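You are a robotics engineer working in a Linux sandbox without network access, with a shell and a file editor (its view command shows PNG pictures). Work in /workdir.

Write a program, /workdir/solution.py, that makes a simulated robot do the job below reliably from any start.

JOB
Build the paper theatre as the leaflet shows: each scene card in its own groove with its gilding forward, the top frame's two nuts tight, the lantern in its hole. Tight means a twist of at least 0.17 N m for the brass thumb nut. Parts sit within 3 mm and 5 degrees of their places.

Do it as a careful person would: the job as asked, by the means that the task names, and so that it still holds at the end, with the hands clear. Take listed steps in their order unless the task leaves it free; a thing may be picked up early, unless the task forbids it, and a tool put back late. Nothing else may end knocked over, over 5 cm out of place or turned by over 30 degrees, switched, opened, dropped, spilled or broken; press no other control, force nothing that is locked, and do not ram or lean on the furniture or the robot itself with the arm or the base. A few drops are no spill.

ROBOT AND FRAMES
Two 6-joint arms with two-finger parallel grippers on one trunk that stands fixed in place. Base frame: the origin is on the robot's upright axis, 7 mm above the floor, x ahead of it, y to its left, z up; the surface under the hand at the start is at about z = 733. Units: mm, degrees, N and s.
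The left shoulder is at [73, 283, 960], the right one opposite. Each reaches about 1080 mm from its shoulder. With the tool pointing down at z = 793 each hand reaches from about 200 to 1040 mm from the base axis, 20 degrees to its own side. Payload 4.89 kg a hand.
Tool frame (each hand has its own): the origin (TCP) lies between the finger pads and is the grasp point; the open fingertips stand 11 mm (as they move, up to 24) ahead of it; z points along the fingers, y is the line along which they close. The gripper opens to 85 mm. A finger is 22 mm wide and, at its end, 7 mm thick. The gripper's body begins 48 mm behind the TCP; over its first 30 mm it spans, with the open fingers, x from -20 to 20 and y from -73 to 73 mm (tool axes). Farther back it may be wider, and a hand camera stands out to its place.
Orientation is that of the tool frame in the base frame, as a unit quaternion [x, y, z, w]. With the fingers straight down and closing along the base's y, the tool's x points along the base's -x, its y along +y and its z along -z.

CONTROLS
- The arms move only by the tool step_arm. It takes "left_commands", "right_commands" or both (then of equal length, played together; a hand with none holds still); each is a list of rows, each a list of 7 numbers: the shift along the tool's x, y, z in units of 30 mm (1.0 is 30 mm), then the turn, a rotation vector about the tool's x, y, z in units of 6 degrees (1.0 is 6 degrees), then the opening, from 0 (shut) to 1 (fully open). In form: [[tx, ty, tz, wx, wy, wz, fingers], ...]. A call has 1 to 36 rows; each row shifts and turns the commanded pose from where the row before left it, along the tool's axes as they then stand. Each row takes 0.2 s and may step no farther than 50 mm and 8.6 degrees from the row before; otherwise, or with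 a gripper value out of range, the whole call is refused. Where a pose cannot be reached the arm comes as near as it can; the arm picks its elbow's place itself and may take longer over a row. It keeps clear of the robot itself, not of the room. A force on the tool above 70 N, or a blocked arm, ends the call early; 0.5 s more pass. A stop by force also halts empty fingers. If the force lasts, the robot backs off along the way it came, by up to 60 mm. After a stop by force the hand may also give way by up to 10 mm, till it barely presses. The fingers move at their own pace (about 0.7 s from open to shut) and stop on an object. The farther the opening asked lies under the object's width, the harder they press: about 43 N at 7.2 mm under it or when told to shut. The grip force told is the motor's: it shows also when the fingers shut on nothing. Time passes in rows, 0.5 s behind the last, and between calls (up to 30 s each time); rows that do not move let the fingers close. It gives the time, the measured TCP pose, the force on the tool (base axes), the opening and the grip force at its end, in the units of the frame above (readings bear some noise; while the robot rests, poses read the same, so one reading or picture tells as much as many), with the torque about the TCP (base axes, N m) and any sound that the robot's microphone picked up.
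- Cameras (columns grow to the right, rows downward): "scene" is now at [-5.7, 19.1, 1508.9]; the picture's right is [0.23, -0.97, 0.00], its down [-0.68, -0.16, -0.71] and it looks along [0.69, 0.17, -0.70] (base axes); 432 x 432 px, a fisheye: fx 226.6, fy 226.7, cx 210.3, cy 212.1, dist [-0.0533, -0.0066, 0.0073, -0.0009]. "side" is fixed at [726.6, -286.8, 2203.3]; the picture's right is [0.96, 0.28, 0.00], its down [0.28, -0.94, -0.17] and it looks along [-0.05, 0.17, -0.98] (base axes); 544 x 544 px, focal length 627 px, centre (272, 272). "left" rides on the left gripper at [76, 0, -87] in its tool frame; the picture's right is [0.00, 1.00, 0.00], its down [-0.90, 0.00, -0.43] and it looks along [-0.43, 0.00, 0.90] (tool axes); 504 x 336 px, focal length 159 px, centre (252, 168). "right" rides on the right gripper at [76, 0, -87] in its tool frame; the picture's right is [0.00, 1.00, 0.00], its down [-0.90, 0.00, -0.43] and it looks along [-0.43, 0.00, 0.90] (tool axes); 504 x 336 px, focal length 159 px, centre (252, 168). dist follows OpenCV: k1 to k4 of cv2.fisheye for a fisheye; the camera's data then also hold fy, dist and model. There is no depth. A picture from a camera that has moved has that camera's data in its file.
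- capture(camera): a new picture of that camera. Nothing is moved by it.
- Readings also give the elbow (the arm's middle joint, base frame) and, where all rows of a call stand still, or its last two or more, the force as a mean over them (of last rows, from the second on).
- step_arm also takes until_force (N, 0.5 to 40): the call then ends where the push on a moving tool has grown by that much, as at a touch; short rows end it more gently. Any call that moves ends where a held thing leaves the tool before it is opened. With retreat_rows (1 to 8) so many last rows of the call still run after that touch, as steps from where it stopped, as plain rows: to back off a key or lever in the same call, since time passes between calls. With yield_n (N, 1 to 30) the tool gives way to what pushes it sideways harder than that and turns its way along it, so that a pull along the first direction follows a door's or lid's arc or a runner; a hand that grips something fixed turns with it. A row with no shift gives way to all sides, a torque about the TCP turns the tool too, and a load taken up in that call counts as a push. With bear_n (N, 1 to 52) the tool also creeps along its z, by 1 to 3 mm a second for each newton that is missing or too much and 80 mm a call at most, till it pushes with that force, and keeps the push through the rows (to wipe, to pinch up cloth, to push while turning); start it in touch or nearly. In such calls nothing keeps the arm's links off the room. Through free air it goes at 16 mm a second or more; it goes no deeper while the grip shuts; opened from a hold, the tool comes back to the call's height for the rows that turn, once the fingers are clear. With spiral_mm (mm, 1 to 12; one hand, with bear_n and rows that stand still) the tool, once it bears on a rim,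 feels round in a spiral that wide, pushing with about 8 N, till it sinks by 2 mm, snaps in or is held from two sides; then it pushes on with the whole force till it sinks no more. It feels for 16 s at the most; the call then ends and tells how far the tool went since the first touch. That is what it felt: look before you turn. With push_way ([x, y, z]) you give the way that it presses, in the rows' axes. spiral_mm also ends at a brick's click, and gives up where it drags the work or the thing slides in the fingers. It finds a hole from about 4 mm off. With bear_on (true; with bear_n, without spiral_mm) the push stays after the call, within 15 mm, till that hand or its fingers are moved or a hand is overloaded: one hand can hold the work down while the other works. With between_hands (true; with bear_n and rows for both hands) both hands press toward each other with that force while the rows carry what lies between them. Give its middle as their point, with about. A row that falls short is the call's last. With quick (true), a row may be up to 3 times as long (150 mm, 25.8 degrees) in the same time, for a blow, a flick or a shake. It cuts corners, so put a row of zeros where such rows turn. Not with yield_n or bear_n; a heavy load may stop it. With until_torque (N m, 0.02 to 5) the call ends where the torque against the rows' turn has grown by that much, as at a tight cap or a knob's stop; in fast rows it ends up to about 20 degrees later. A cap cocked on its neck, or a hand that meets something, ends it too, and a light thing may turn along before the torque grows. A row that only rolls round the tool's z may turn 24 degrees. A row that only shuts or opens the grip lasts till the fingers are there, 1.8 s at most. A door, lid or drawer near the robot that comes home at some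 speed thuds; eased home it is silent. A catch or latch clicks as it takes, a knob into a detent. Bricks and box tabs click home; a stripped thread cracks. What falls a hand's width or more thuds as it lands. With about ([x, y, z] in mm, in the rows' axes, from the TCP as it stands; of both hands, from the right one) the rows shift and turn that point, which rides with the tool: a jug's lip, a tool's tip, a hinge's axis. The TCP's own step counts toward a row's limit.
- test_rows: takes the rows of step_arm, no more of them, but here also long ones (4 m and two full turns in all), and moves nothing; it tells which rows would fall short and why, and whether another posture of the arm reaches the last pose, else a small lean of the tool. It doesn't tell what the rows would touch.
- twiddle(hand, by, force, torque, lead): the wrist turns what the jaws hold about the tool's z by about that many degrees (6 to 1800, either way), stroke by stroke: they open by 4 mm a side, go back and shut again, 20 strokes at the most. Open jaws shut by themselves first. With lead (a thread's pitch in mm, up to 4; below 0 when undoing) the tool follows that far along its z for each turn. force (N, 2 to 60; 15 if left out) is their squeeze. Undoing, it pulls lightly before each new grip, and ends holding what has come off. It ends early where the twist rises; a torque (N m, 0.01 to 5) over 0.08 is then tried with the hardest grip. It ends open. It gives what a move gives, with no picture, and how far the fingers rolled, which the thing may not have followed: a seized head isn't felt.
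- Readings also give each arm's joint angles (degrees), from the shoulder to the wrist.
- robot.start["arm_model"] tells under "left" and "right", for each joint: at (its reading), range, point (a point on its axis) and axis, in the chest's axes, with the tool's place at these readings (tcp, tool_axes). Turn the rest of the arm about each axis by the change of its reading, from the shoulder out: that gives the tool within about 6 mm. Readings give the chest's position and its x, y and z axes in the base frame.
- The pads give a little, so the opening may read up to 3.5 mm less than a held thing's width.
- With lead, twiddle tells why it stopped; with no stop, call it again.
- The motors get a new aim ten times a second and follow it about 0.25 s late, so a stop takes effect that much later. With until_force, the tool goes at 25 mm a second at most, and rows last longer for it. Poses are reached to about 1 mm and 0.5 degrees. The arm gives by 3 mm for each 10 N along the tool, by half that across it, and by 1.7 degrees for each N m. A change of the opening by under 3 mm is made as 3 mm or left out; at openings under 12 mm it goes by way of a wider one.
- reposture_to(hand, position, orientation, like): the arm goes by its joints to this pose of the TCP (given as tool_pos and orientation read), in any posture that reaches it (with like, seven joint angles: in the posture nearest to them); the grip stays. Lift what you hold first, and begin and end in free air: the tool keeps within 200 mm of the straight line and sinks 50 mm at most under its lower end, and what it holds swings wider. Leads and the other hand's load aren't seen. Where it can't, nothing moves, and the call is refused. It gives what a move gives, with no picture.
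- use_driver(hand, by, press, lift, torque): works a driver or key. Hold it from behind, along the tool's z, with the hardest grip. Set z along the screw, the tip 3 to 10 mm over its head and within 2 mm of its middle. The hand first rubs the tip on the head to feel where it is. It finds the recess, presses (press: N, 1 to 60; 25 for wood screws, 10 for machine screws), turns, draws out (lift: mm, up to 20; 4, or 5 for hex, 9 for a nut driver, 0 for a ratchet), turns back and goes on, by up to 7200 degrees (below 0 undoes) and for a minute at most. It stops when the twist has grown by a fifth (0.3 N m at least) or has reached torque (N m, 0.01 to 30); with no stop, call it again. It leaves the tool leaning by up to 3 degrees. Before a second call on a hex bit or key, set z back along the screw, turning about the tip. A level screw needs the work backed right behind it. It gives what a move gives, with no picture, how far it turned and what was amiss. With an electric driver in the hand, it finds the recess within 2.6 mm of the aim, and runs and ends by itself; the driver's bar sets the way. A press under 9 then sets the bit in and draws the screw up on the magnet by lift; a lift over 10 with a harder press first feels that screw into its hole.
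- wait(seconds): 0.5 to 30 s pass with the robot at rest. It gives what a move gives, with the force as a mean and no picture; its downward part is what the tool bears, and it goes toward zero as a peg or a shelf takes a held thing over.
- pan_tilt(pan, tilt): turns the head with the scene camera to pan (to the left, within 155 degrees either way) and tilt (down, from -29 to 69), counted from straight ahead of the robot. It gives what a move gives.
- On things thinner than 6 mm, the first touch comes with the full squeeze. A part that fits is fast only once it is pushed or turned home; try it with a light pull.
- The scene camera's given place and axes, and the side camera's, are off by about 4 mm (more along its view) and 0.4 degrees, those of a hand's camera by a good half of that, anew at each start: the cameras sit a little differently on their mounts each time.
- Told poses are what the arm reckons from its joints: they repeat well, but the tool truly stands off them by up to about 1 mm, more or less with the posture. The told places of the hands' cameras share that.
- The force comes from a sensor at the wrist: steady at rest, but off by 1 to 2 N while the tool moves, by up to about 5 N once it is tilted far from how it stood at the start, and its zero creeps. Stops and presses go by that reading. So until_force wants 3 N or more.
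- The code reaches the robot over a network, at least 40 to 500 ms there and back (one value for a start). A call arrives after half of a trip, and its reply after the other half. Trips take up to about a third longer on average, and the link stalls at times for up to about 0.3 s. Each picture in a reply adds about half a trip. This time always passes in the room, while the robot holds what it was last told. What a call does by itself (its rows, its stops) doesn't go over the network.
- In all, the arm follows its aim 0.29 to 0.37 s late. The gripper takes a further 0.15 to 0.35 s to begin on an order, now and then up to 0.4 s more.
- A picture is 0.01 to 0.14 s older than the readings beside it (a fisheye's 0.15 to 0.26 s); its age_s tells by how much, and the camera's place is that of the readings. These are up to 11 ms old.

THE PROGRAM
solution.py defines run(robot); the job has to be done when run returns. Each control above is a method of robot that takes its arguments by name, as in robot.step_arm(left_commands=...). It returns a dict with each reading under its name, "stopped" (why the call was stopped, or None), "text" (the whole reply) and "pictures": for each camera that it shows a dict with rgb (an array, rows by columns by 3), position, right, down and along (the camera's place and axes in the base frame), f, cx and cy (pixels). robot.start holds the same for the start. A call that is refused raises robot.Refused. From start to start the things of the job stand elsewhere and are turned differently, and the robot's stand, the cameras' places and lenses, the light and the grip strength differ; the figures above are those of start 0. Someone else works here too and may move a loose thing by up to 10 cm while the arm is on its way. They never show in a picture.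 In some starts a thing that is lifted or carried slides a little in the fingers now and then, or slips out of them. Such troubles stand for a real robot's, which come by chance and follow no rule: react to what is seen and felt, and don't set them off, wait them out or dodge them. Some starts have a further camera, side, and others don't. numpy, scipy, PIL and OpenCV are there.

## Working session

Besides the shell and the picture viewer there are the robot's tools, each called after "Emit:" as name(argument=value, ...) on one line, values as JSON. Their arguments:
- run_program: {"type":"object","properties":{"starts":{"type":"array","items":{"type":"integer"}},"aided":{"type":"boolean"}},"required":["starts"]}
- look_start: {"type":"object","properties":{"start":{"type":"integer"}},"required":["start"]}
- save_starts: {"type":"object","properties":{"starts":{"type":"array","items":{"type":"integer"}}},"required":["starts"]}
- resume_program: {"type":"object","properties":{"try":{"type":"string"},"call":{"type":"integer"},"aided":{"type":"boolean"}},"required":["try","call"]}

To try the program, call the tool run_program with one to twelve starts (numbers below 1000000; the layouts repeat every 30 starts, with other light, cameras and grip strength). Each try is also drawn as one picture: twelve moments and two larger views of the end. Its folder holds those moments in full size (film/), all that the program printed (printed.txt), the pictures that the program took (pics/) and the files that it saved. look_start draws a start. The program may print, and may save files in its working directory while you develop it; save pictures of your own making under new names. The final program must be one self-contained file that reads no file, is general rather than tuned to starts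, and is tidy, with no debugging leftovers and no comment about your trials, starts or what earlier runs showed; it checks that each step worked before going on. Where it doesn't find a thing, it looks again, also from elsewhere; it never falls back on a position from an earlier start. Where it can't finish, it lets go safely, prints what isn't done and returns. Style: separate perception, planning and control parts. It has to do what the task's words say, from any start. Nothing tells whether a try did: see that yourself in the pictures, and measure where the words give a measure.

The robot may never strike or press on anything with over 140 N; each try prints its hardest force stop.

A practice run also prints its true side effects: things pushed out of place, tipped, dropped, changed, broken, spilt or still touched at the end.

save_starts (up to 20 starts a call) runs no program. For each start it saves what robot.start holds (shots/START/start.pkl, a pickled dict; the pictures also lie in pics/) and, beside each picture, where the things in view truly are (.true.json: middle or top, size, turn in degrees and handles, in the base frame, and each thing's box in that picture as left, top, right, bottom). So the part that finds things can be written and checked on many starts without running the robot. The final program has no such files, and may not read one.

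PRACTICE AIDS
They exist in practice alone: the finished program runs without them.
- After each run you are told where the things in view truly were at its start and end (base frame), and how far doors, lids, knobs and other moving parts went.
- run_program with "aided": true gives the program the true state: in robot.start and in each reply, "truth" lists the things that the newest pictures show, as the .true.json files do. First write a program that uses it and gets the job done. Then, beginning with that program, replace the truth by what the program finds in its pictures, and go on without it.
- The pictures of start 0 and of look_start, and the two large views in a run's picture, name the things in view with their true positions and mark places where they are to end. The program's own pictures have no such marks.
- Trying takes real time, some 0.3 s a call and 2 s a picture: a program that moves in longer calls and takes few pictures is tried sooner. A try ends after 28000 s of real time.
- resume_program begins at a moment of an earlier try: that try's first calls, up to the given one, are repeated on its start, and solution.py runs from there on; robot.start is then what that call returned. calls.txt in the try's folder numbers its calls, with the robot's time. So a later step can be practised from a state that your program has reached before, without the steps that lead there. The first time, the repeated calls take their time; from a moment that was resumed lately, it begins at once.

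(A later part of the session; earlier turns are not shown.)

```bash
cd /workdir && cat src/60_job.py; cat dev.py
```

```text
# ======================================================================================
# The job
# ======================================================================================

LOOKOUTS = [(x, y) for x in (-60, 130) for y in (0, 240, -240, 460, -460)]


class Job:
    def __init__(self, robot):
        readings = dict(robot.start)
        self.arms = [Arm(robot, readings, side) for side in ("right", "left")]
        self.scene = None

    # ---- getting about ----

    def park(self, arm):
        spot_aside = shift(430, arm.sign * 520, self.scene.plinth[2, 3] + 300) @ pointing_down()
        if gap_between(arm.pose, spot_aside)[0] > 20:
            arm.move(*route(self.scene, arm.pose, spot_aside, arm.load))

    def travel(self, arm, goal):
        """Take one hand to a pose, with the other out of its way."""
        self.park(next(other for other in self.arms if other is not arm))
        arm.move(*route(self.scene, arm.pose, goal, arm.load))

    def look_from(self, arm, x, y, z, lean=0.0):
        """A picture with the TCP as near to this place over the plinth as the arm reaches."""
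        self.travel(arm, within_reach(arm, self.scene.plinth @ shift(x, y, z) @ pointing_down(0, lean)))
        return arm.look()

    # ---- finding things ----

    def find_plinth(self):
        table = shift(z=735)
        for lookout in (None, (650, -60), (500, 200), (500, -300)):
            for arm in self.arms:
                home = arm.pose
                if lookout:
                    arm.move(shift(*lookout, 1080) @ pointing_down())
                view = arm.look()
                arm.mount = view.mount = calibrate_mount([view])
                arm.move(home)
                for fit in spot([view], Plinth, table):
                    return level(fit.pose)
        raise Trouble("the plinth was not found")

    def survey(self):
        for arm in self.arms:
            arm.grip(FULL_OPENING)
        scene = self.scene = Scene(self.find_plinth())
        for arm in self.arms:
            views = [self.look_from(arm, x, arm.sign * y, z)
                     for x, y, z in ((20, 60, 190), (-100, 235, 150), (-20, 235, 155), (50, 235, 150))]
            arm.mount = calibrate_mount(views)
            for view in views:
                view.mount = arm.mount
            arm.roll, plinth = calibrate_roll(views, scene.plinth)
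            for view in views:
                view.tool = view.tool @ turn(z=arm.roll)
            scene.plinth = level(plinth)
            scene.grey = colour_at(views, apply(plinth, line((-40, 0, 0), (60, 0, 0), 8)[:, :3]))
            for shape in (Wall, Card):
                scene.note(views, shape)
            if not scene.known("leaflet"):
                scene.note([self.look_from(arm, 0, arm.sign * 40, 190, 25)], Leaflet)
            for shape in (Frame, Lantern, Nut):
                scene.note(views, shape)
        scene.note_racks()

    def locate(self, kind, near):
        """The loose thing of a kind that is nearest to a place; looks round if none is known."""
        x, y = apply(inv(self.scene.plinth), near)[:2]
        for x, y in [(x - 20, y), *sorted(LOOKOUTS, key=lambda place: norm(np.subtract(place, (x, y))))]:
            if self.scene.known(kind):
                break
            place = self.scene.plinth @ shift(x, y, 190) @ pointing_down()
            arm = min(self.arms, key=lambda arm: norm(arm.kinematics.points[0] - place[:3, 3]))
            arm.grip(FULL_OPENING)
            views = [self.look_from(arm, x, y, 190), self.look_from(arm, x + 40, y + 30, 160)]
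            self.scene.note(views, SHAPES[kind])
        if not self.scene.known(kind):
            raise Trouble(f"the {kind} was not found")
        return min(self.scene.known(kind), key=lambda thing: norm(thing.pose[:3, 3] - near))

    # ---- picking up ----

    def pick(self, thing, plan):
        """Take a loose thing; returns its pose in the tool frame, or None if that failed."""
        arm, grip = plan.arm, GRIPS[thing.shape]
        arm.grip(grip.opening)
        self.travel(arm, raised(level(thing.pose) @ plan.grasp, 45))
        there = self.scene.confirm(arm.look(), thing)
        self.scene.loose.remove(thing)
        if not there and thing.shape is not Card:
            return None
        goal = level(thing.pose) @ plan.grasp
        arm.move(raised(goal, grip.depth + 8))
        arm.settle(raised(goal, grip.depth + 8), 0.6)
        if arm.lower(goal[2, 3], 5, 2.5) and arm.pose[2, 3] > goal[2, 3] + 2:
            arm.move(raised(goal, 45))
            return None
        arm.grip(0)
        if not self.holds(arm, thing.shape):
            arm.grip(grip.opening)
            arm.move(raised(goal, 45))
            return None
        off = six_of(inv(arm.pose) @ goal)
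        held = shift(off[0], 0, off[2]) @ inv(plan.grasp)
        arm.load = moved(thing.shape.boxes, held)
        arm.move(raised(arm.pose, 30), stride=6)
        return held

    @staticmethod
    def holds(arm, shape):
        return abs(arm.opening - GRIPS[shape].width) < 1.8

    # ---- putting in ----

    def line_up(self, arm, kind, held, seat, entry, aside):
        """Bring a held part exactly over its seat, just above where it enters."""
        shape, scene = SHAPES[kind], self.scene
        hang = hang_of(shape, held)
        self.travel(arm, cruising(scene.plinth @ shift(*aside) @ seat @ inv(held), scene.plinth, hang))
        view = arm.look()
        if not self.holds(arm, shape):
            raise Slipped
        measured = measure_in_hand(view, shape, held)
        held = held if measured is None else measured
        scene.update_plinth(view, moved(shape.boxes, view.tool @ held))
        goal = raised(scene.plinth @ seat @ inv(held), entry + 10)
        arm.move(cruising(goal, scene.plinth, hang), goal, stride=15)
        view = arm.look()
        if shape is Lantern:
            measured = measure_in_hand(view, shape, held)
            held = held if measured is None else measured
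        scene.update_plinth(view, moved(shape.boxes, view.tool @ held))
        return held, scene.plinth @ seat @ inv(held)

    def insert(self, arm, kind, held, seat, entry, aside):
        for dx, dy in ((0, 0), (0, 0), (0.7, 0), (-0.7, 0), (0, 0.9), (0, -0.9)):
            held, goal = self.line_up(arm, kind, held, seat, entry, aside)
            goal = shift(*self.scene.plinth[:3, :3] @ (dx, dy, 0)) @ goal
            height = goal[2, 3]
            arm.settle(raised(goal, entry + 4))
            if entry > 15:
                if arm.lower(height + entry - 6, 4):
                    arm.bear(5)
                if arm.pose[2, 3] > height + entry - 4.5:
                    continue
                arm.lower(height + 4, 6, 4.0)
            arm.lower(height - 3, 4)
            arm.bear(5)
            if arm.pose[2, 3] < height + (12 if entry > 15 else 3.5):
                return
        raise Trouble(f"the {kind} does not go in")

    def let_go(self, arm, shape):
        arm.grip(GRIPS[shape].release)
        arm.load = []
        arm.move(raised(arm.pose, 30), stride=8)

    def bring_nearer(self, thing):
        """Set a thing down in front of the plinth, where both hands reach."""
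        scene, height = self.scene, PATTERNS[thing.shape].height - PLINTH_HEIGHT
        spots = [shift(-135, y, height) for y in (0, -50, 50)]
        free = [spot for spot in spots if clearance(spot[None, :3, 3], scene.plinth, scene.boxes()) > 35]
        plan = thing.shape is Nut and plan_transfer(self.arms, scene, thing, facing_robot(free))
        if not plan:
            raise Trouble(f"the {thing.kind} cannot be reached")
        held = self.pick(thing, plan)
        if held is not None:
            goal = scene.plinth @ plan.seat @ inv(held)
            self.travel(plan.arm, raised(goal, 12))
            plan.arm.lower(goal[2, 3] - 1, 4)
            plan.arm.bear(3)
            self.let_go(plan.arm, thing.shape)
            scene.loose.append(Thing(thing.kind, scene.plinth @ plan.seat, thing.merit))

    def feel_top(self, arm, seat):
        """Press lightly on a part with shut fingers; tells how far above its seat its top is."""
        touch = shift(*apply(self.scene.plinth @ seat, (0, 0, tip_reach(0)))) @ pointing_down(heading(arm.pose))
        arm.grip(0)
        arm.move(raised(touch, 16), stride=15)
        arm.lower(touch[2, 3] - 3.5, 3)
        for _ in range(3):
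            if arm.pose[2, 3] < touch[2, 3] + 1.5:
                break
            arm.lower(touch[2, 3] - 3.5, 3)
        height = arm.pose[2, 3] - touch[2, 3]
        arm.move(raised(touch, 30), stride=15)
        return height

    def check_seated(self, arm, kind, seat):
        """The pose in which a part stands in the theatre."""
        if SHAPES[kind] is Card:
            if abs(self.feel_top(arm, seat)) > 2.5:
                raise Trouble(f"the {kind} is not down in its grooves")
            return seat
        x, y = seat[:2, 3]
        for dx, dy, z in ((30, -0.4 * y, 160), (0, 0, 190), (-30, -0.7 * y, 160)):
            pose = self.scene.inspect(self.look_from(arm, x + dx, y + dy, z), kind, seat)
            if pose is not None and gap_between(pose, seat)[0] < 2.5:
                return shift(*pose[:2, 3], seat[2, 3]) @ turn(z=yaw_of(pose))
        raise Trouble(f"the {kind} is not in its place")

    def fit(self, kind, seats, entry, aside):
        """Fetch a part and put it in its seat."""
        scene = self.scene
        near = apply(scene.plinth, seats(np.eye(4))[0][:3, 3])
        for _ in range(8):
            thing = self.locate(kind, near)
            near = thing.pose[:3, 3]
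            plan = plan_transfer(self.arms, scene, thing, seats)
            try:
                if plan is None:
                    self.bring_nearer(thing)
                    continue
                if thing.shape is Frame:
                    self.travel(plan.arm, raised(scene.plinth @ plan.seat @ plan.grasp, 45))
                    scene.update_plinth(plan.arm.look())
                held = self.pick(thing, plan)
                if held is None:
                    continue
                self.insert(plan.arm, kind, held, plan.seat, entry, aside(plan))
            except Slipped:
                for arm in self.arms:
                    arm.load = []
                continue
            self.let_go(plan.arm, thing.shape)
            scene.built.append(Thing(kind, self.check_seated(plan.arm, kind, plan.seat)))
            return
        raise Trouble(f"the {kind} could not be fetched")

    def fit_wall(self, side):
        seat = shift(STAGE_X, side * WALL_Y, WALL_TOP) @ turn(z=90 * side)
        self.fit("wall", lambda grasp: [seat], WALL_HEIGHT - WALL_TOP, lambda plan: (0, -25 * side, 0))

    def fit_card(self, name):
        x = GROOVE_PITCH * (3 - list(CARDS).index(name))
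        walls = [part.pose for part in self.scene.built if part.shape is Wall]
        right, left = sorted((apply(wall, (-1, -x * np.sign(wall[1, 3]), 0)) for wall in walls), key=lambda end: end[1])
        yaw = np.degrees(np.arctan2(right[0] - left[0], left[1] - right[1]))
        seat = shift(*(left + right)[:2] / 2, CARD_HEIGHT) @ turn(z=yaw)
        self.fit(name, lambda grasp: [seat], WALL_TOP, lambda plan: (0, -25 * np.sign(plan.grasp[1, 0]), 0))

    def fit_frame(self):
        seats = [shift(STAGE_X, 0, FRAME_TOP) @ turn(z=yaw) for yaw in (0, 180)]
        self.fit("frame", lambda grasp: seats, STUD_TOP - WALL_TOP, lambda plan: (0, 0, 0))

    def fit_nut(self, side):
        top = FRAME_TOP + THREAD_TURNS * THREAD_PITCH + NUT_HEIGHT
        self.fit("nut", facing_robot([shift(STAGE_X, side * STUD_Y, top)]),
                 STUD_TOP + NUT_HEIGHT - top, lambda plan: (0, -25 * side, 0))

    def fit_lantern(self):
        seat = shift(*LANTERN_HOLE, LANTERN_HEIGHT - LANTERN_PEG)
        self.fit("lantern", facing_robot([seat]), LANTERN_PEG, lambda plan: (0, -25, 0))

    # ---- the nuts ----

    def screw(self, nut, turns):
        """Screw a nut down by so many turns, or till it is tight. Tells how many degrees it
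        went before it was snug, or None if it did not get snug."""
        scene, lowest = self.scene, FRAME_TOP + NUT_HEIGHT
        arm, pose = plan_screwing(self.arms, scene.plinth @ nut.pose)
        arm.grip(GRIPS[Nut].opening)
        self.travel(arm, raised(pose, 35))
        scene.update_plinth(arm.look())
        pose = shift(*apply(scene.plinth, nut.pose[:3, 3])[:2] - pose[:2, 3], 0) @ pose
        arm.settle(raised(pose, 15), 0.6)
        wrist, offset = arm.wrist, pose[2, 3] - nut.pose[2, 3]
        total, snug = 0.0, False
        for left in range(360 * turns, 0, -720):
            arm.move(pose_of(arm.pose[:3, :3], (*pose[:2, 3], offset + nut.pose[2, 3])), stride=6)
            rolled, snug = arm.twiddle(min(left, 720), SNUG)
            total += rolled
            nut.pose[2, 3] = lowest if snug else max(lowest, nut.pose[2, 3] - THREAD_PITCH * rolled / 360)
            if snug:
                arm.twiddle(45, TIGHT)
                break
        arm.move(raised(arm.pose, 30), stride=10)
        arm.unwind(wrist)
        return total if snug else None

    def tighten_nuts(self):
        """The studs stand outside the walls, so that one nut alone would lever the frame up:
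        the first is left a turn short, and then both are tightened in turn till they hold."""
        first, second = (part for part in self.scene.built if part.shape is Nut)
        self.screw(first, int(THREAD_TURNS) - 1)
        holding = 0
        for nut in (second, first) * 4:
            went = self.screw(nut, int(THREAD_TURNS) + 4)
            if went is None:
                raise Trouble("a nut turns without getting tight")
            holding = holding + 1 if went < 15 else 0
            if holding == 2:
                return
        raise Trouble("the nuts do not stay tight")


def facing_robot(seats):
    """Seats for a round part, turned so that the hand comes from the robot's side."""
    return lambda grasp: [seat @ turn(z=yaw - heading(grasp))
                          for seat in seats for yaw in (0, 30, -30, 60, -60)]


def run(robot):
    job = Job(robot)
    job.survey()
    for side in (1, -1):
        job.fit_wall(side)
    for name in CARDS:
        job.fit_card(name)
    job.fit_frame()
    for side in (-1, 1):
        job.fit_nut(side)
    job.tighten_nuts()
    job.fit_lantern()
    for arm in job.arms:
        job.park(arm)




# ---------------- development hooks (not part of the final program) ----------------
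import pickle, time
np.set_printoptions(precision=2, suppress=True, linewidth=200)
_LOG = []; _REC = []; _N = [0]
def log(*a):
    _LOG.append(' '.join(str(np.round(x, 2)) if isinstance(x, (float, np.floating)) else str(x) for x in a))
_look = Arm.look
def _look2(self):
    v = _look(self); v.n = _N[0]
    _REC.append(dict(n=v.n, side=self.side, image=v.image.astype('u1'), focal=v.focal, centre=v.centre, tool=v.tool, mount=v.mount, opening=v.opening, truth=self.readings.get('truth')))
    return v
Arm.look = _look2
_call = Arm.call
def _call2(self, control, **k):
    r = _call(self, control, **k); _N[0] += 1
    if control != 'capture':
        o = {a: b for a, b in k.items() if 'commands' not in a and a not in ('push_way', 'hand')}
        n = len(k.get(self.side + '_commands', []))
        log(f'#{_N[0]} t={r.get("time_s")} {self.side} {control} n={n} {o or ""} p={self.pose[:3,3]} w={self.opening} F={self.force} M={self.moment}', str(r.get('stopped') or '').replace('the force on the tool changed by as much as was asked','TOUCH').split('; the commanded')[0][:200],
            ' | '.join(l for l in r['text'].split('\n') if not l.startswith(('time_s', 'left_', 'right_', 'chest', 'head pan', 'left joints', 'right joints', 'stopped'))))
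    return r
Arm.call = _call2
_fit = fit_edges
_OV = {}; _Q = [0]
_spot = spot
def spot(views, shape, *a, **k):
    _Q[0] = 1
    try: F = _spot(views, shape, *a, **k)
    finally: _Q[0] = 0
    log('   spot', shape.__name__, [v.n for v in views], *[f'{f.pose[:2,3]} {f.merit:.0f};' for f in F]); return F
def fit_edges(views, shape, place, sigma, reaches, blockers=(), start=None):
    f = _fit(views, shape, place, sigma, reaches, blockers, start)
    name = getattr(shape, '__name__', type(shape).__name__)
    if not _Q[0]: log(f'   fit {name} views={[getattr(v,"n",0) for v in views]} x={f.values} sd={f.spread} sup={f.support:.2f} n={f.count}')
    for v in ([] if _Q[0] else views):
        pose = place(f.values, v)
        pts, nn, found, _ = match_edges(v, shape, pose, 1.5, blockers)
        px = v.pixels(apply(inv(v.camera) @ pose, pts))
        _OV.setdefault(getattr(v, 'n', 0), {})[name + str(np.round(pose[:2, 3] / 12))] = (px, (px * nn).sum(1) - found)
    return f
_STATES = {}
def snapshot(job, tag):
    _STATES[_N[0]] = pickle.dumps((tag, job.scene.plinth, job.scene.grey, [(t.kind, t.pose, t.merit) for t in job.scene.loose], [(t.kind, t.pose) for t in job.scene.built],
        [(b.pose, b.half) for b in job.scene.racks], [(a.mount, a.roll, a.asked_opening) for a in job.arms], {k: job.arms[0].robot.start.get(k) for k in ('arm_model', 'chest axes', 'chest position')}))
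    log('STATE', _N[0], tag)
def restore(robot, blob, n):
    tag, plinth, grey, loose, built, racks, arms, start = pickle.loads(blob)
    robot.start.update(start); job = Job(robot); _N[0] = n
    job.scene = Scene(plinth, grey, [Thing(*t) for t in loose], [Thing(*t) for t in built], [Box(*b) for b in racks])
    for a, (m, r, o) in zip(job.arms, arms): a.mount, a.roll, a.asked_opening = m, r, o
    return job
def _wrap(name):
    f = getattr(Job, name)
    def g(self, *a, **k):
        snapshot(self, (name, *a)); return f(self, *a, **k)
    setattr(Job, name, g)
for _n in ('fit_wall', 'fit_card', 'fit_frame', 'fit_nut', 'tighten_nuts', 'fit_lantern'): _wrap(_n)
_plan = plan_transfer
def plan_transfer(arms, scene, thing, seats, *a, **k):
    p = _plan(arms, scene, thing, seats, *a, **k)
    log('PLAN', thing.kind, six_of(inv(scene.plinth) @ thing.pose), *((p.arm.side, 'grasp', six_of(p.grasp)[:3], 'pick', heading(thing.pose @ p.grasp), 'put', heading(p.seat @ p.grasp), 'lean', tilt_of(p.grasp), p.merit) if p else ('NONE',)))
    return p
_insp = Scene.inspect
def _insp2(self, view, kind, seat, *a, **k):
    p = _insp(self, view, kind, seat, *a, **k); log('SEATED', kind, None if p is None else six_of(inv(seat) @ p)); return p
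Scene.inspect = _insp2
_mih = measure_in_hand
def measure_in_hand(view, shape, held, *a, **k):
    p = _mih(view, shape, held, *a, **k); true = ''
    T = _REC[-1]['truth']; T = T['things'] if isinstance(T, dict) else T
    if T:
        mid = shape.boxes[0].pose[2, 3]; c = apply(view.tool @ held, (0, 0, mid)); t = min(T, key=lambda t: norm(t['centre'] - c))
        true = f"TRUE {t['name'].split()[-1]} off {(t['centre'] - c) @ view.tool[:3, :3]} tilt {t.get('tilt')} est {'' if p is None else apply(p, (0, 0, mid)) - apply(held, (0, 0, mid))}"
    log('INHAND', shape.__name__, view.n, None if p is None else six_of(p @ inv(held))[3:], true); return p
_conf = Scene.confirm
def _conf2(self, view, thing):
    r = _conf(self, view, thing)
    if not r: log('GONE', thing.kind, view.n)
    return r
Scene.confirm = _conf2
_ft = Job.feel_top
def _ft2(self, arm, seat):
    r = _ft(self, arm, seat); log('FELT', r); return r
Job.feel_top = _ft2
_run = run
def run(robot):
    t0 = time.process_time()
    try:
        _run(robot)
    except Exception as e:
        import traceback; log('TROUBLE', repr(e), [f'{f.name}:{f.lineno}' for f in traceback.extract_tb(e.__traceback__)]); print('FAILED', repr(e))
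    finally:
        log('cpu', time.process_time() - t0)
        open('log.txt', 'w').write('\n'.join(_LOG) + '\n')
        for r in _REC: r['jpg'] = cv2.imencode('.png', r.pop('image'))[1]
        pickle.dump((_REC, _OV), open('views.pkl', 'wb')); pickle.dump(_STATES, open('states.pkl', 'wb'))
```

```bash
cd /workdir && cat sm.py sub.py tr.py mkres.py; ls; ls runs 2>/dev/null | tail -20; python3 sm.py 018
```

```text
# sm.py RUNGLOB : one-line-per-part summary
import sys,glob,re
for d in sorted(glob.glob(f'/workdir/runs/{sys.argv[1]}*')):
    L=open(d+'/log.txt').read().split('\n'); out=[]; cur=None
    for l in L:
        if l.startswith('STATE'): cur=dict(tag=re.sub(r"[(),']|fit_|card ",'',l.split(' ',2)[2])+'@'+l.split()[1],plans=0,inh=0,odd=[]); out.append(cur)
        elif cur is None: continue
        elif l.startswith('PLAN'):
            cur['plans']+=1
            if 'NONE' in l: cur['odd'].append('noplan')
        elif l.startswith('INHAND'):
            cur['inh']+=1
            if 'None' in l: cur['odd'].append('inhand?'+l.split()[2])
        elif l.startswith('GONE'): cur['odd'].append('gone'+l.split()[2])
        elif l.startswith('SEATED') and 'None' in l: cur['odd'].append('unseated')
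        elif l.startswith('#') and re.search('thud|sound|left the tool|leaves|slip|crack|blocked',l): cur['odd'].append('EVENT'+l.split()[0])
    print(d.split('/')[-1],' '.join(f"[{c['tag']} p{c['plans']} h{c['inh']} {' '.join(c['odd'])}]" for c in out if c['plans']>1 or c['odd'] or c['inh']>(2 if 'lantern' in c['tag'] else 1)),'|',out[-1]['tag'] if out else '',[l for l in L if re.match('TROUBLE',l)], L[-2])
def sub(p,*pairs):
    p='/workdir/'+p; s=open(p).read()
    for a,b in pairs:
        assert s.count(a)==1,(p,a,s.count(a))
        s=s.replace(a,b)
    open(p,'w').write(s)
def between(p,a,b,new):
    p='/workdir/'+p; s=open(p).read(); i=s.index(a); j=s.index(b,i) if b else len(s)
    open(p,'w').write(s[:i]+new+s[j:])
# tr.py RUN word... : truth of things along a run
import sys
from off import *
V=views(sys.argv[1]); last={}
for n,v in V.items():
    t=v.truth
    if not t: continue
    out=[]
    for x in (t['things'] if isinstance(t,dict) else t):
        if any(w in x['name'] for w in sys.argv[2:]):
            d=(x['name'].split()[-1],[int(c) for c in x['centre']],x['yaw'],x['tilt'])
            if str(d) not in last: last[str(d)]=1; out.append(d)
    if out: print(n,*out)
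# mkres.py RUN CALL body.py : builds solution.py that resumes with `job` restored and runs body (a def resumed(job))
import sys,pickle,glob,base64,subprocess
d=sorted(glob.glob(f'/workdir/runs/{sys.argv[1]}*'))[0]; n=int(sys.argv[2])
blob=pickle.load(open(d+'/states.pkl','rb'))[n]
open('/workdir/tmp/res.py','w').write(f"\n\nimport base64\n_BLOB=base64.b64decode({base64.b64encode(blob)!r})\n"+open(sys.argv[3]).read()+f"\ndef run(robot):\n    resumed(restore(robot,_BLOB,{n}))\n")
subprocess.run(['./build.sh','tmp/res.py'],check=True); print(d,pickle.loads(blob)[0])
ba1.py
ba2.py
build.sh
dev.py
dump.py
exp
kin0.py
leafrect.py
lib0.py
meas.py
mkres.py
off.py
pics
reach.py
runs
sheet.py
shots
sm.py
solution.py
src
start0
sub.py
t1.py
t2.py
t3.py
t4.py
t5.py
tmp
tr.py
up.py
vis0.py
010_start26
010_start29
010_start8
011_start0
012_start1
013_start1
014_start1
015_start1
016_start1
017_start2
017_start3
017_start4
017_start5
018_start10
018_start5
018_start6
018_start7
018_start8
018_start9
019_start9
018_start10 [nut -1@303 p1 h2 ] [nut 1@340 p1 h6 ] | nut 1@340 ["TROUBLE Trouble('the nut does not go in') ['run:1495', 'run:1398', 'g:1461', 'fit_nut:1334', 'fit:1306', 'insert:1237']"] cpu 21.01
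018_start5  | lantern@412 ["TROUBLE Trouble('the lantern is not in its place') ['run:1495', 'run:1400', 'g:1461', 'fit_lantern:1339', 'fit:1312', 'check_seated:1286']"] cpu 22.36
018_start6 [wall -1@46 p1 h2 ] [card sky@83 p1 h2 ] [card curtain@235 p1 h2 ] | lantern@450 [] cpu 22.86
018_start7 [nut -1@288 p1 h6 ] | nut -1@288 ["TROUBLE Trouble('the nut does not go in') ['run:1495', 'run:1398', 'g:1461', 'fit_nut:1334', 'fit:1306', 'insert:1237']"] cpu 19.99
018_start8 [frame@270 p1 h3 ] | lantern@434 [] cpu 22.09
018_start9 [card sky@72 p3 h1 EVENT#79 EVENT#93] [frame@300 p1 h1 inhand?314 unseated unseated unseated] | frame@300 ["TROUBLE Trouble('the frame is not in its place') ['run:1495', 'run:1396', 'g:1461', 'fit_frame:1330', 'fit:1312', 'check_seated:1286']"] cpu 20.16
```

View /workdir/start0/pics/000_scene.png

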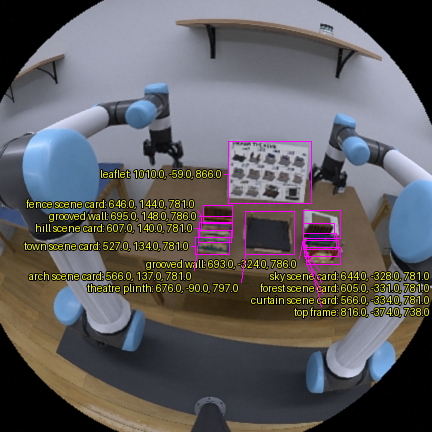

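```bash
cd /workdir && awk '/STATE 46/,/STATE 83/' runs/018_start6/log.txt | grep -v "   fit" | cut -c1-230 | sed -n 10,40p; echo; awk '/STATE 83/,/STATE 1[0-9][0-9]/' runs/018_start6/log.txt | grep -v "   fit" | cut -c1-230 | sed -n 9,45p
```

```text
#55 t=113.5 right step_arm n=6  p=[ 610.9 -325.2  881.8] w=14.1 F=[ 0.1 -0.1 -1.4] M=[ 0.01  0.02 -0.01]  
#56 t=117.9 right step_arm n=18  p=[ 581.1 -107.5  986.6] w=14.1 F=[-0.1  0.2 -1.2] M=[-0.02 -0.01 -0.02]  
INHAND Wall 57 [ 0.08  0.15 -0.08] TRUE wall off [ 0.32 -0.08 -1.52] tilt 0 est [ 0.19 -0.11 -0.29]
#58 t=121.3 right step_arm n=12  p=[ 584.3 -133.2  874.6] w=14.1 F=[ 0.3 -0.6 -1.9] M=[0.09 0.04 0.  ]  
#60 t=123.0 right step_arm n=4  p=[ 583.6 -132.6  868.7] w=14.1 F=[ 0.3 -0.1 -1.1] M=[0.03 0.06 0.  ]  
#61 t=124.7 right step_arm n=4  p=[ 583.5 -132.7  869.1] w=14.1 F=[ 0.1  0.1 -1.9] M=[ 0.    0.03 -0.01]  
#62 t=126.2 right step_arm n=4  p=[ 583.3 -131.7  868.8] w=14.1 F=[ 0.3 -0.1 -1.2] M=[ 0.03  0.06 -0.01]  
#63 t=127.8 right step_arm n=4  p=[ 583.3 -132.7  868.5] w=14.1 F=[-0.6 -0.1 -0.8] M=[ 0.04 -0.06  0.  ]  
#64 t=129.4 right step_arm n=4  p=[ 583.2 -131.8  869. ] w=14.1 F=[ 0.1 -0.1 -0.9] M=[0.02 0.04 0.01]  
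#65 t=130.9 right step_arm n=4  p=[ 583.7 -132.6  869. ] w=14.1 F=[ 0.2  0.1 -1.4] M=[0.01 0.05 0.  ]  
#66 t=133.2 right step_arm n=16 {'until_force': 4} p=[ 583.9 -132.6  863.6] w=14.1 F=[-0.4  0.1  0. ] M=[ 0.05 -0.01  0.04] stopped in row 8 (right hand): TOUCH 
#67 t=135.0 right step_arm n=5 {'bear_n': 5} p=[ 583.4 -132.4  860.4] w=14.1 F=[ 0.3  0.  -1. ] M=[0.08 0.07 0.04]  
#68 t=137.6 right step_arm n=9  p=[ 581.1 -106.5  987.2] w=14.1 F=[ 0.   0.6 -1.3] M=[-0.07 -0.01 -0.01]  
INHAND Wall 69 [-0.04 -0.11  0.02] TRUE wall off [ 0.32  0.21 -0.52] tilt 0 est [ 0.26  0.04 -0.59]
#70 t=140.9 right step_arm n=12  p=[ 584.4 -133.1  873.4] w=14.1 F=[-0.1 -0.3 -0.6] M=[ 0.06 -0.01  0.  ]  
#72 t=142.7 right step_arm n=4  p=[ 583.6 -132.4  867.7] w=14.1 F=[-0.2  0.2 -1.1] M=[ 0.   -0.01 -0.01]  
#73 t=144.2 right step_arm n=4  p=[ 583.3 -132.5  868.7] w=14.1 F=[ 0.3 -0.3 -0.8] M=[ 0.07  0.06 -0.01]  
#74 t=145.8 right step_arm n=4  p=[ 584.4 -132.1  867.9] w=14.1 F=[-0.7  0.4 -1.1] M=[-0.05 -0.07  0.  ]  
#75 t=147.4 right step_arm n=4  p=[ 583.4 -132.5  868. ] w=14.1 F=[-0.3  0.3 -1.3] M=[-0.01 -0.02  0.  ]  
#76 t=149.0 right step_arm n=4  p=[ 583.9 -132.4  867.8] w=14.1 F=[-0.4  0.  -0.4] M=[ 0.01 -0.05 -0.01]  
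#77 t=150.6 right step_arm n=4  p=[ 583.9 -132.4  868. ] w=14.1 F=[ 0.1 -0.3 -0.4] M=[0.07 0.03 0.01]  
#78 t=153.8 right step_arm n=15 {'until_force': 4} p=[ 584.1 -132.3  857.1] w=14.1 F=[0.  0.7 0.7] M=[-0.08  0.02  0.02] stopped in row 13 (right hand): TOUCH 
#79 t=155.6 right step_arm n=5 {'bear_n': 5} p=[ 584.1 -132.2  857.1] w=14.1 F=[-0.7  0.3  4.4] M=[-0.07  0.19  0.03]  
#80 t=157.8 right step_arm n=5  p=[ 584.  -132.2  855. ] w=24.3 F=[-0.2  0.5 -0.2] M=[-0.05 -0.04  0.  ]  
#81 t=159.6 right step_arm n=5  p=[ 583.6 -132.5  885.6] w=24.3 F=[-0.3  0.2 -0.3] M=[ 0.   -0.05 -0.01]  
#82 t=161.5 right step_arm n=6  p=[638.8 -99.5 924.8] w=24.3 F=[-0.1  0.3 -0.4] M=[-0.05 -0.04 -0.02]  
SEATED wall [ 0.39  0.42  0.04 -0.24  0.23 -0.24]
STATE 83 ('fit_card', 'sky')

#91 t=179.0 right step_arm n=14  p=[654.7 -68.  988.5] w=2.7 F=[ 0.1 -0.1 -0.2] M=[ 0.03  0.01 -0.01]  
INHAND Card 92 [-0.07  0.77 -0.03] TRUE card off [2.65 0.36 5.22] tilt 4 est [ 0.93  0.03 -0.55]
#93 t=181.2 right step_arm n=6  p=[651.6 -43.3 962.4] w=2.7 F=[-0.2  0.  -0.5] M=[ 0.03 -0.03  0.01]  
#95 t=182.9 right step_arm n=4  p=[652.6 -43.3 957.6] w=2.7 F=[0.5 0.7 0.2] M=[-0.07  0.08  0.  ]  
#96 t=184.5 right step_arm n=4  p=[651.6 -43.5 957.2] w=2.7 F=[ 0.   0.4 -0.3] M=[-0.03  0.   -0.01]  
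#97 t=186.1 right step_arm n=4  p=[652.4 -43.5 957. ] w=2.7 F=[ 0.2  0.4 -0.2] M=[-0.03  0.01 -0.02]  
#98 t=187.7 right step_arm n=4  p=[652.3 -43.3 957.8] w=2.7 F=[-0.1  0.3 -0.9] M=[-0.03 -0.01  0.  ]  
#99 t=189.2 right step_arm n=4  p=[651.5 -43.5 956.7] w=2.7 F=[ 0.3  0.3 -0.3] M=[0.   0.05 0.  ]  
#100 t=190.8 right step_arm n=4  p=[652.  -43.  957.4] w=2.7 F=[-0.2  0.4 -0.2] M=[-0.04 -0.02  0.  ]  
#101 t=192.7 right step_arm n=11 {'until_force': 4} p=[652.6 -42.9 955.6] w=2.7 F=[0.1 0.1 1.3] M=[ 0.07 -0.03 -0.01] stopped in row 6 (right hand): TOUCH 
#102 t=194.4 right step_arm n=5 {'bear_n': 5} p=[652.3 -42.4 955. ] w=2.7 F=[ 0.3 -0.1  5.6] M=[ 0.28  0.07 -0.01]  
#103 t=196.4 right step_arm n=6  p=[653.5 -68.7 986. ] w=2.7 F=[ 0.6  0.1 -0.3] M=[-0.01  0.09 -0.03]  
INHAND Card 104 [ 0.09  1.05 -0.02] TRUE card off [ 2.49 -0.56  5.66] tilt 3 est [ 0.89 -0.05 -0.83]
#105 t=198.6 right step_arm n=6  p=[652.4 -43.  961.9] w=2.7 F=[ 0.4  0.3 -0.2] M=[-0.03  0.04  0.02]  
#107 t=200.4 right step_arm n=4  p=[652.3 -43.3 956.5] w=2.7 F=[-0.6 -0.7 -0.3] M=[ 0.1  -0.09  0.  ]  
#108 t=201.9 right step_arm n=4  p=[651.4 -43.1 955.9] w=2.7 F=[-0.4  0.4 -0.3] M=[-0.02 -0.07  0.  ]  
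#109 t=203.5 right step_arm n=4  p=[651.6 -43.1 957.1] w=2.7 F=[-0.1 -0.5 -0.2] M=[ 0.1  -0.01 -0.02]  
#110 t=205.1 right step_arm n=4  p=[652.3 -43.5 955.8] w=2.7 F=[ 0.5  0.3 -0.6] M=[-0.03  0.08  0.  ]  
#111 t=206.7 right step_arm n=4  p=[652.2 -42.8 955.9] w=2.7 F=[ 0.  -0.1 -0.3] M=[0.05 0.   0.01]  
#112 t=208.2 right step_arm n=4  p=[651.4 -43.1 956.6] w=2.7 F=[ 0.8  0.3 -1.1] M=[-0.03  0.08 -0.01]  
#113 t=211.2 right step_arm n=11 {'until_force': 4} p=[651.9 -43.7 946.7] w=2.7 F=[-0.7  0.6 -0.1] M=[-0.05 -0.09  0.01]  
#114 t=216.2 right step_arm n=20 {'until_force': 6} p=[652.3 -43.2 873.1] w=2.7 F=[-0.1  0.3 -0.6] M=[ 0.   -0.01  0.03] stopped in row 20 (right hand): TOUCH 
#115 t=217.5 right step_arm n=12 {'until_force': 4} p=[651.9 -43.9 873.5] w=2.7 F=[0.4 0.3 0.9] M=[-0.1   0.02  0.02] stopped in row 4 (right hand): TOUCH 
#116 t=219.3 right step_arm n=5 {'bear_n': 5} p=[652.1 -43.4 873.1] w=2.7 F=[0.1 1.9 5.5] M=[-0.29  0.03  0.  ]  
#117 t=221.9 right step_arm n=5  p=[652.1 -43.4 873. ] w=12.9 F=[0.5 0.5 0.1] M=[-0.04  0.07  0.01]  
#118 t=223.7 right step_arm n=5  p=[651.8 -44.1 901.4] w=12.9 F=[ 0.2 -0.2 -0.4] M=[ 0.05  0.03 -0.03]  
#119 t=225.8 right step_arm n=5  p=[651.8 -44.1 901.4] w=0.0 F=[-0.1  0.  -0.4] M=[ 0.02 -0.01 -0.03]  
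#120 t=227.2 right step_arm n=3  p=[653.2 -58.2 891.1] w=0.0 F=[ 0.3  0.6 -0.2] M=[-0.05  0.06  0.  ]  
#121 t=231.5 right step_arm n=20 {'until_force': 3} p=[653.5 -58.  875.7] w=0.0 F=[-0.1 -0.5  1. ] M=[0.1  0.   0.01] stopped in row 19 (right hand): TOUCH 
#122 t=232.9 right step_arm n=3  p=[653.3 -57.9 905.3] w=0.0 F=[ 0.5  0.5 -1.1] M=[-0.05  0.07 -0.02]  
FELT 0.47
STATE 122 ('fit_card', 'hill')
```

```bash
cd /workdir && cat runs/01[78]*/log.txt | grep "fit Group" | sed 's/.*sup=//; s/ n=/ /' | sort -n | awk '{printf "%s/%s ", $1,$2} NR==40{exit}'; echo; cat runs/01[78]*/log.txt | grep -c "fit Group"; grep "fit Group" runs/018_start9/log.txt | tail -8; cat reach.py; cat off.py
```

```text
0.26/28 0.35/32 0.35/39 0.48/335 0.57/215 0.57/4 0.60/3 0.61/228 0.63/153 0.63/169 0.66/80 0.67/78 0.68/181 0.70/185 0.70/198 0.71/191 0.71/78 0.72/189 0.72/220 0.72/339 0.72/474 0.72/520 0.73/175 0.73/191 0.73/203 0.73/209 0.73/221 0.73/224 0.73/234 0.74/166 0.74/194 0.74/230 0.74/257 0.74/438 0.74/452 0.75/217 0.75/231 0.75/288 0.75/502 0.75/543 
351
   fit Group views=[282] x=[ 0.41 -0.58 -0.85 -0.    0.02 -0.  ] sd=[0.12 0.1  0.31 0.05 0.05 0.07] sup=0.86 n=337
   fit Group views=[284] x=[-0.09  0.27  0.93 -0.02  0.01  0.03] sd=[0.14 0.12 0.39 0.05 0.05 0.09] sup=0.77 n=206
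   fit Group views=[302] x=[ 0.06  0.52 -0.85 -0.03 -0.   -0.05] sd=[0.15 0.09 0.28 0.05 0.05 0.08] sup=0.86 n=201
   fit Group views=[314] x=[-0.38  0.    0.33  0.   -0.    0.03] sd=[1.26 1.35 1.35 0.05 0.05 0.48] sup=0.57 n=4
   fit Group views=[316] x=[ 0.49 -0.3  -0.7  -0.    0.   -0.02] sd=[1.26 1.36 1.33 0.05 0.05 0.48] sup=0.60 n=3
   fit Group views=[330] x=[-0.3  -0.34 -1.56 -0.   -0.01 -0.09] sd=[0.2  0.35 0.98 0.05 0.05 0.14] sup=0.35 n=39
   fit Group views=[332] x=[ 0.9   0.54  0.3  -0.    0.    0.45] sd=[0.27 0.31 1.2  0.05 0.05 0.18] sup=0.35 n=32
   fit Group views=[334] x=[ 0.16 -0.51 -1.67  0.    0.   -0.18] sd=[0.26 0.33 1.17 0.05 0.05 0.23] sup=0.26 n=28
from off import *
for s in range(30):
    d=pickle.load(open(f'shots/{s}/start.pkl','rb')); K={h:Kinematics(d,h) for h in('left','right')}; P=true_plinth(s)
    def sl(h,x,y,z,yaw,lean=0): return min(K[h].slack(P@shift(x,y,zz)@pointing_down(yaw,lean)) for zz in z)
    th=things(s); loc=lambda n:[apply(inv(P),t['centre']) for t in th if t['name']==n]
    o=[f'{s:2d} P={P[0,3]:.0f},{P[1,3]:4.0f}']
    o.append('wallL L%3.0f R%3.0f'%tuple(min(sl(h,38,263,(85,215),-90),sl(h,-12,69,(90,215),0)) for h in K))
    o.append('wallR L%3.0f R%3.0f'%tuple(min(sl(h,-2,-263,(85,215),90),sl(h,-12,-69,(90,215),0)) for h in K))
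    o.append('hill L%3.0f R%3.0f'%tuple(min(sl(h,-50,235+g*15,(85,215),-90*g),sl(h,48,15*g,(90,215),-90*g)) for h,g in zip(K,(1,-1))))
    o.append('sky L%3.0f R%3.0f'%tuple(min(sl(h,-50,-235+g*15,(85,215),-90*g),sl(h,64,15*g,(90,215),-90*g)) for h,g in zip(K,(1,-1))))
    f=loc('top frame')[0]
    o.append('frame R%3.0f %3.0f put %3.0f %3.0f'%(sl('right',f[0],f[1],(5,),0),sl('right',f[0],f[1],(150,),0),sl('right',-42,0,(100,160),90),sl('right',74,0,(100,160),90)))
    o.append('studs L%3.0f %3.0f R%3.0f %3.0f'%tuple(sl(h,16,y,(120,160),0) for h in K for y in(88,-88)))
    for n in loc('brass thumb nut'): o.append('nut L%3.0f R%3.0f'%tuple(sl(h,n[0],n[1],(5,160),0) for h in K))
    print(' | '.join(o))
# offline helpers: exec the sources
import glob,pickle,json,os
exec(''.join(open(f).read() for f in sorted(glob.glob('/workdir/src/*.py'))))
np.set_printoptions(precision=2,suppress=True,linewidth=200)
def from_pic(p,pos,w):
    axes=np.array([p[n] for n in("right","down","along")]).T
    R=Rotation.from_matrix(axes@CAMERA_MOUNT[:3,:3].T).as_matrix()
    return View(p['rgb'].astype('f4'),p['f'],np.array([p['cx'],p['cy']])-.5,pose_of(R,pos),CAMERA_MOUNT,w)
def start_view(s,h):
    d=pickle.load(open(f'/workdir/shots/{s}/start.pkl','rb')); return from_pic(d['pictures'][h],d[h+'_tool_pos'],85.2)
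def things(s):
    th={}
    for c in('scene','side','right','left'):
        for t in json.load(open(f'/workdir/shots/{s%30}/pics/000_{c}.true.json'))['things']: th[(t['name'],tuple(t['centre']))]=t
    return list(th.values())
def true_plinth(s):
    t=[t for t in things(s) if t['name']=='theatre plinth'][0]; return shift(*t['centre'][:2],t['foot_top_z'][0]+PLINTH_HEIGHT)@turn(z=t['yaw']+90)
def rundir(r): return sorted(glob.glob(f'/workdir/runs/{r}*' if '_' not in str(r) else f'/workdir/runs/{r}'))[0]
def views(r):
    rec,ov=pickle.load(open(rundir(r)+'/views.pkl','rb')); V={}
    for q in rec:
        v=View(cv2.imdecode(q['jpg'],1).astype('f4'),q['focal'],q['centre'],q['tool'],q['mount'],q['opening']); v.n=q['n']; v.side=q['side']; v.ov=ov.get(v.n,{}); v.truth=q['truth']; V[v.n]=v
    return V
def show(v,k=2,crop=None,ov=True,gamma=.75,flip=False):
    im=cv2.resize((255*(np.clip(v.image[...,::-1],0,255)/255)**gamma).astype('u1'),None,fx=k,fy=k,interpolation=cv2.INTER_CUBIC)
    if ov:
        for px,m in getattr(v,'ov',{}).values():
            for u,e in zip(px,m): cv2.circle(im,tuple(int(x) for x in np.round(((u+.5)*k-.5)*8)),8,(0,255,0) if abs(e)<.6 else (0,0,255),-1,cv2.LINE_AA,3)
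    if crop: im=im[int(crop[1]*k):int(crop[3]*k),int(crop[0]*k):int(crop[2]*k)].copy()
    if flip: im=im[::-1,::-1].copy()
    cv2.putText(im,str(getattr(v,'n','')),(3,14),0,.5,(0,255,255),1)
    return im
def overlay(v,shape,pose,blockers=(),name='o'):
    pts,nn,found,_=match_edges(v,shape,pose,1.5,blockers); px=v.pixels(apply(inv(v.camera)@pose,pts))
    if not hasattr(v,'ov'): v.ov={}
    v.ov[name]=(px,(px*nn).sum(1)-found)
def sheet(ims,cols,out='/workdir/tmp/a.png'):
    H=max(i.shape[0] for i in ims);W=max(i.shape[1] for i in ims); rows=(len(ims)+cols-1)//cols
    S=np.zeros((rows*H,cols*W,3),np.uint8)
    for k,i in enumerate(ims): S[k//cols*H:k//cols*H+i.shape[0],k%cols*W:k%cols*W+i.shape[1]]=i
    cv2.imwrite(out,S)

def crop_at(v,p,half=30,k=6,ov=False):
    u=v.pixels(apply(inv(v.camera),p)); x,y=int(np.clip(u[0]-half,0,504-2*half)),int(np.clip(u[1]-half,0,336-2*half))
    return show(v,k,(x,y,x+2*half,y+2*half),ov=ov)
def startno(d): return int(d.split('start')[-1])
def surveyed(d):
    """views with calibrated mounts and rolls, and the plinth"""
    V=views(os.path.basename(d)); s=startno(d); P=true_plinth(s); out={}
    for h in('right','left'):
        vs=[v for v in V.values() if v.side==h]; m=calibrate_mount(vs[1:4])
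        for v in vs: v.mount=m
        P=spot(vs[1:2],Plinth,shift(z=735))[0].pose
        r,P=calibrate_roll(vs[1:],P)
        for v in vs: v.tool=v.tool@turn(z=r)
        out[h]=(vs,level(P))
    return out
```

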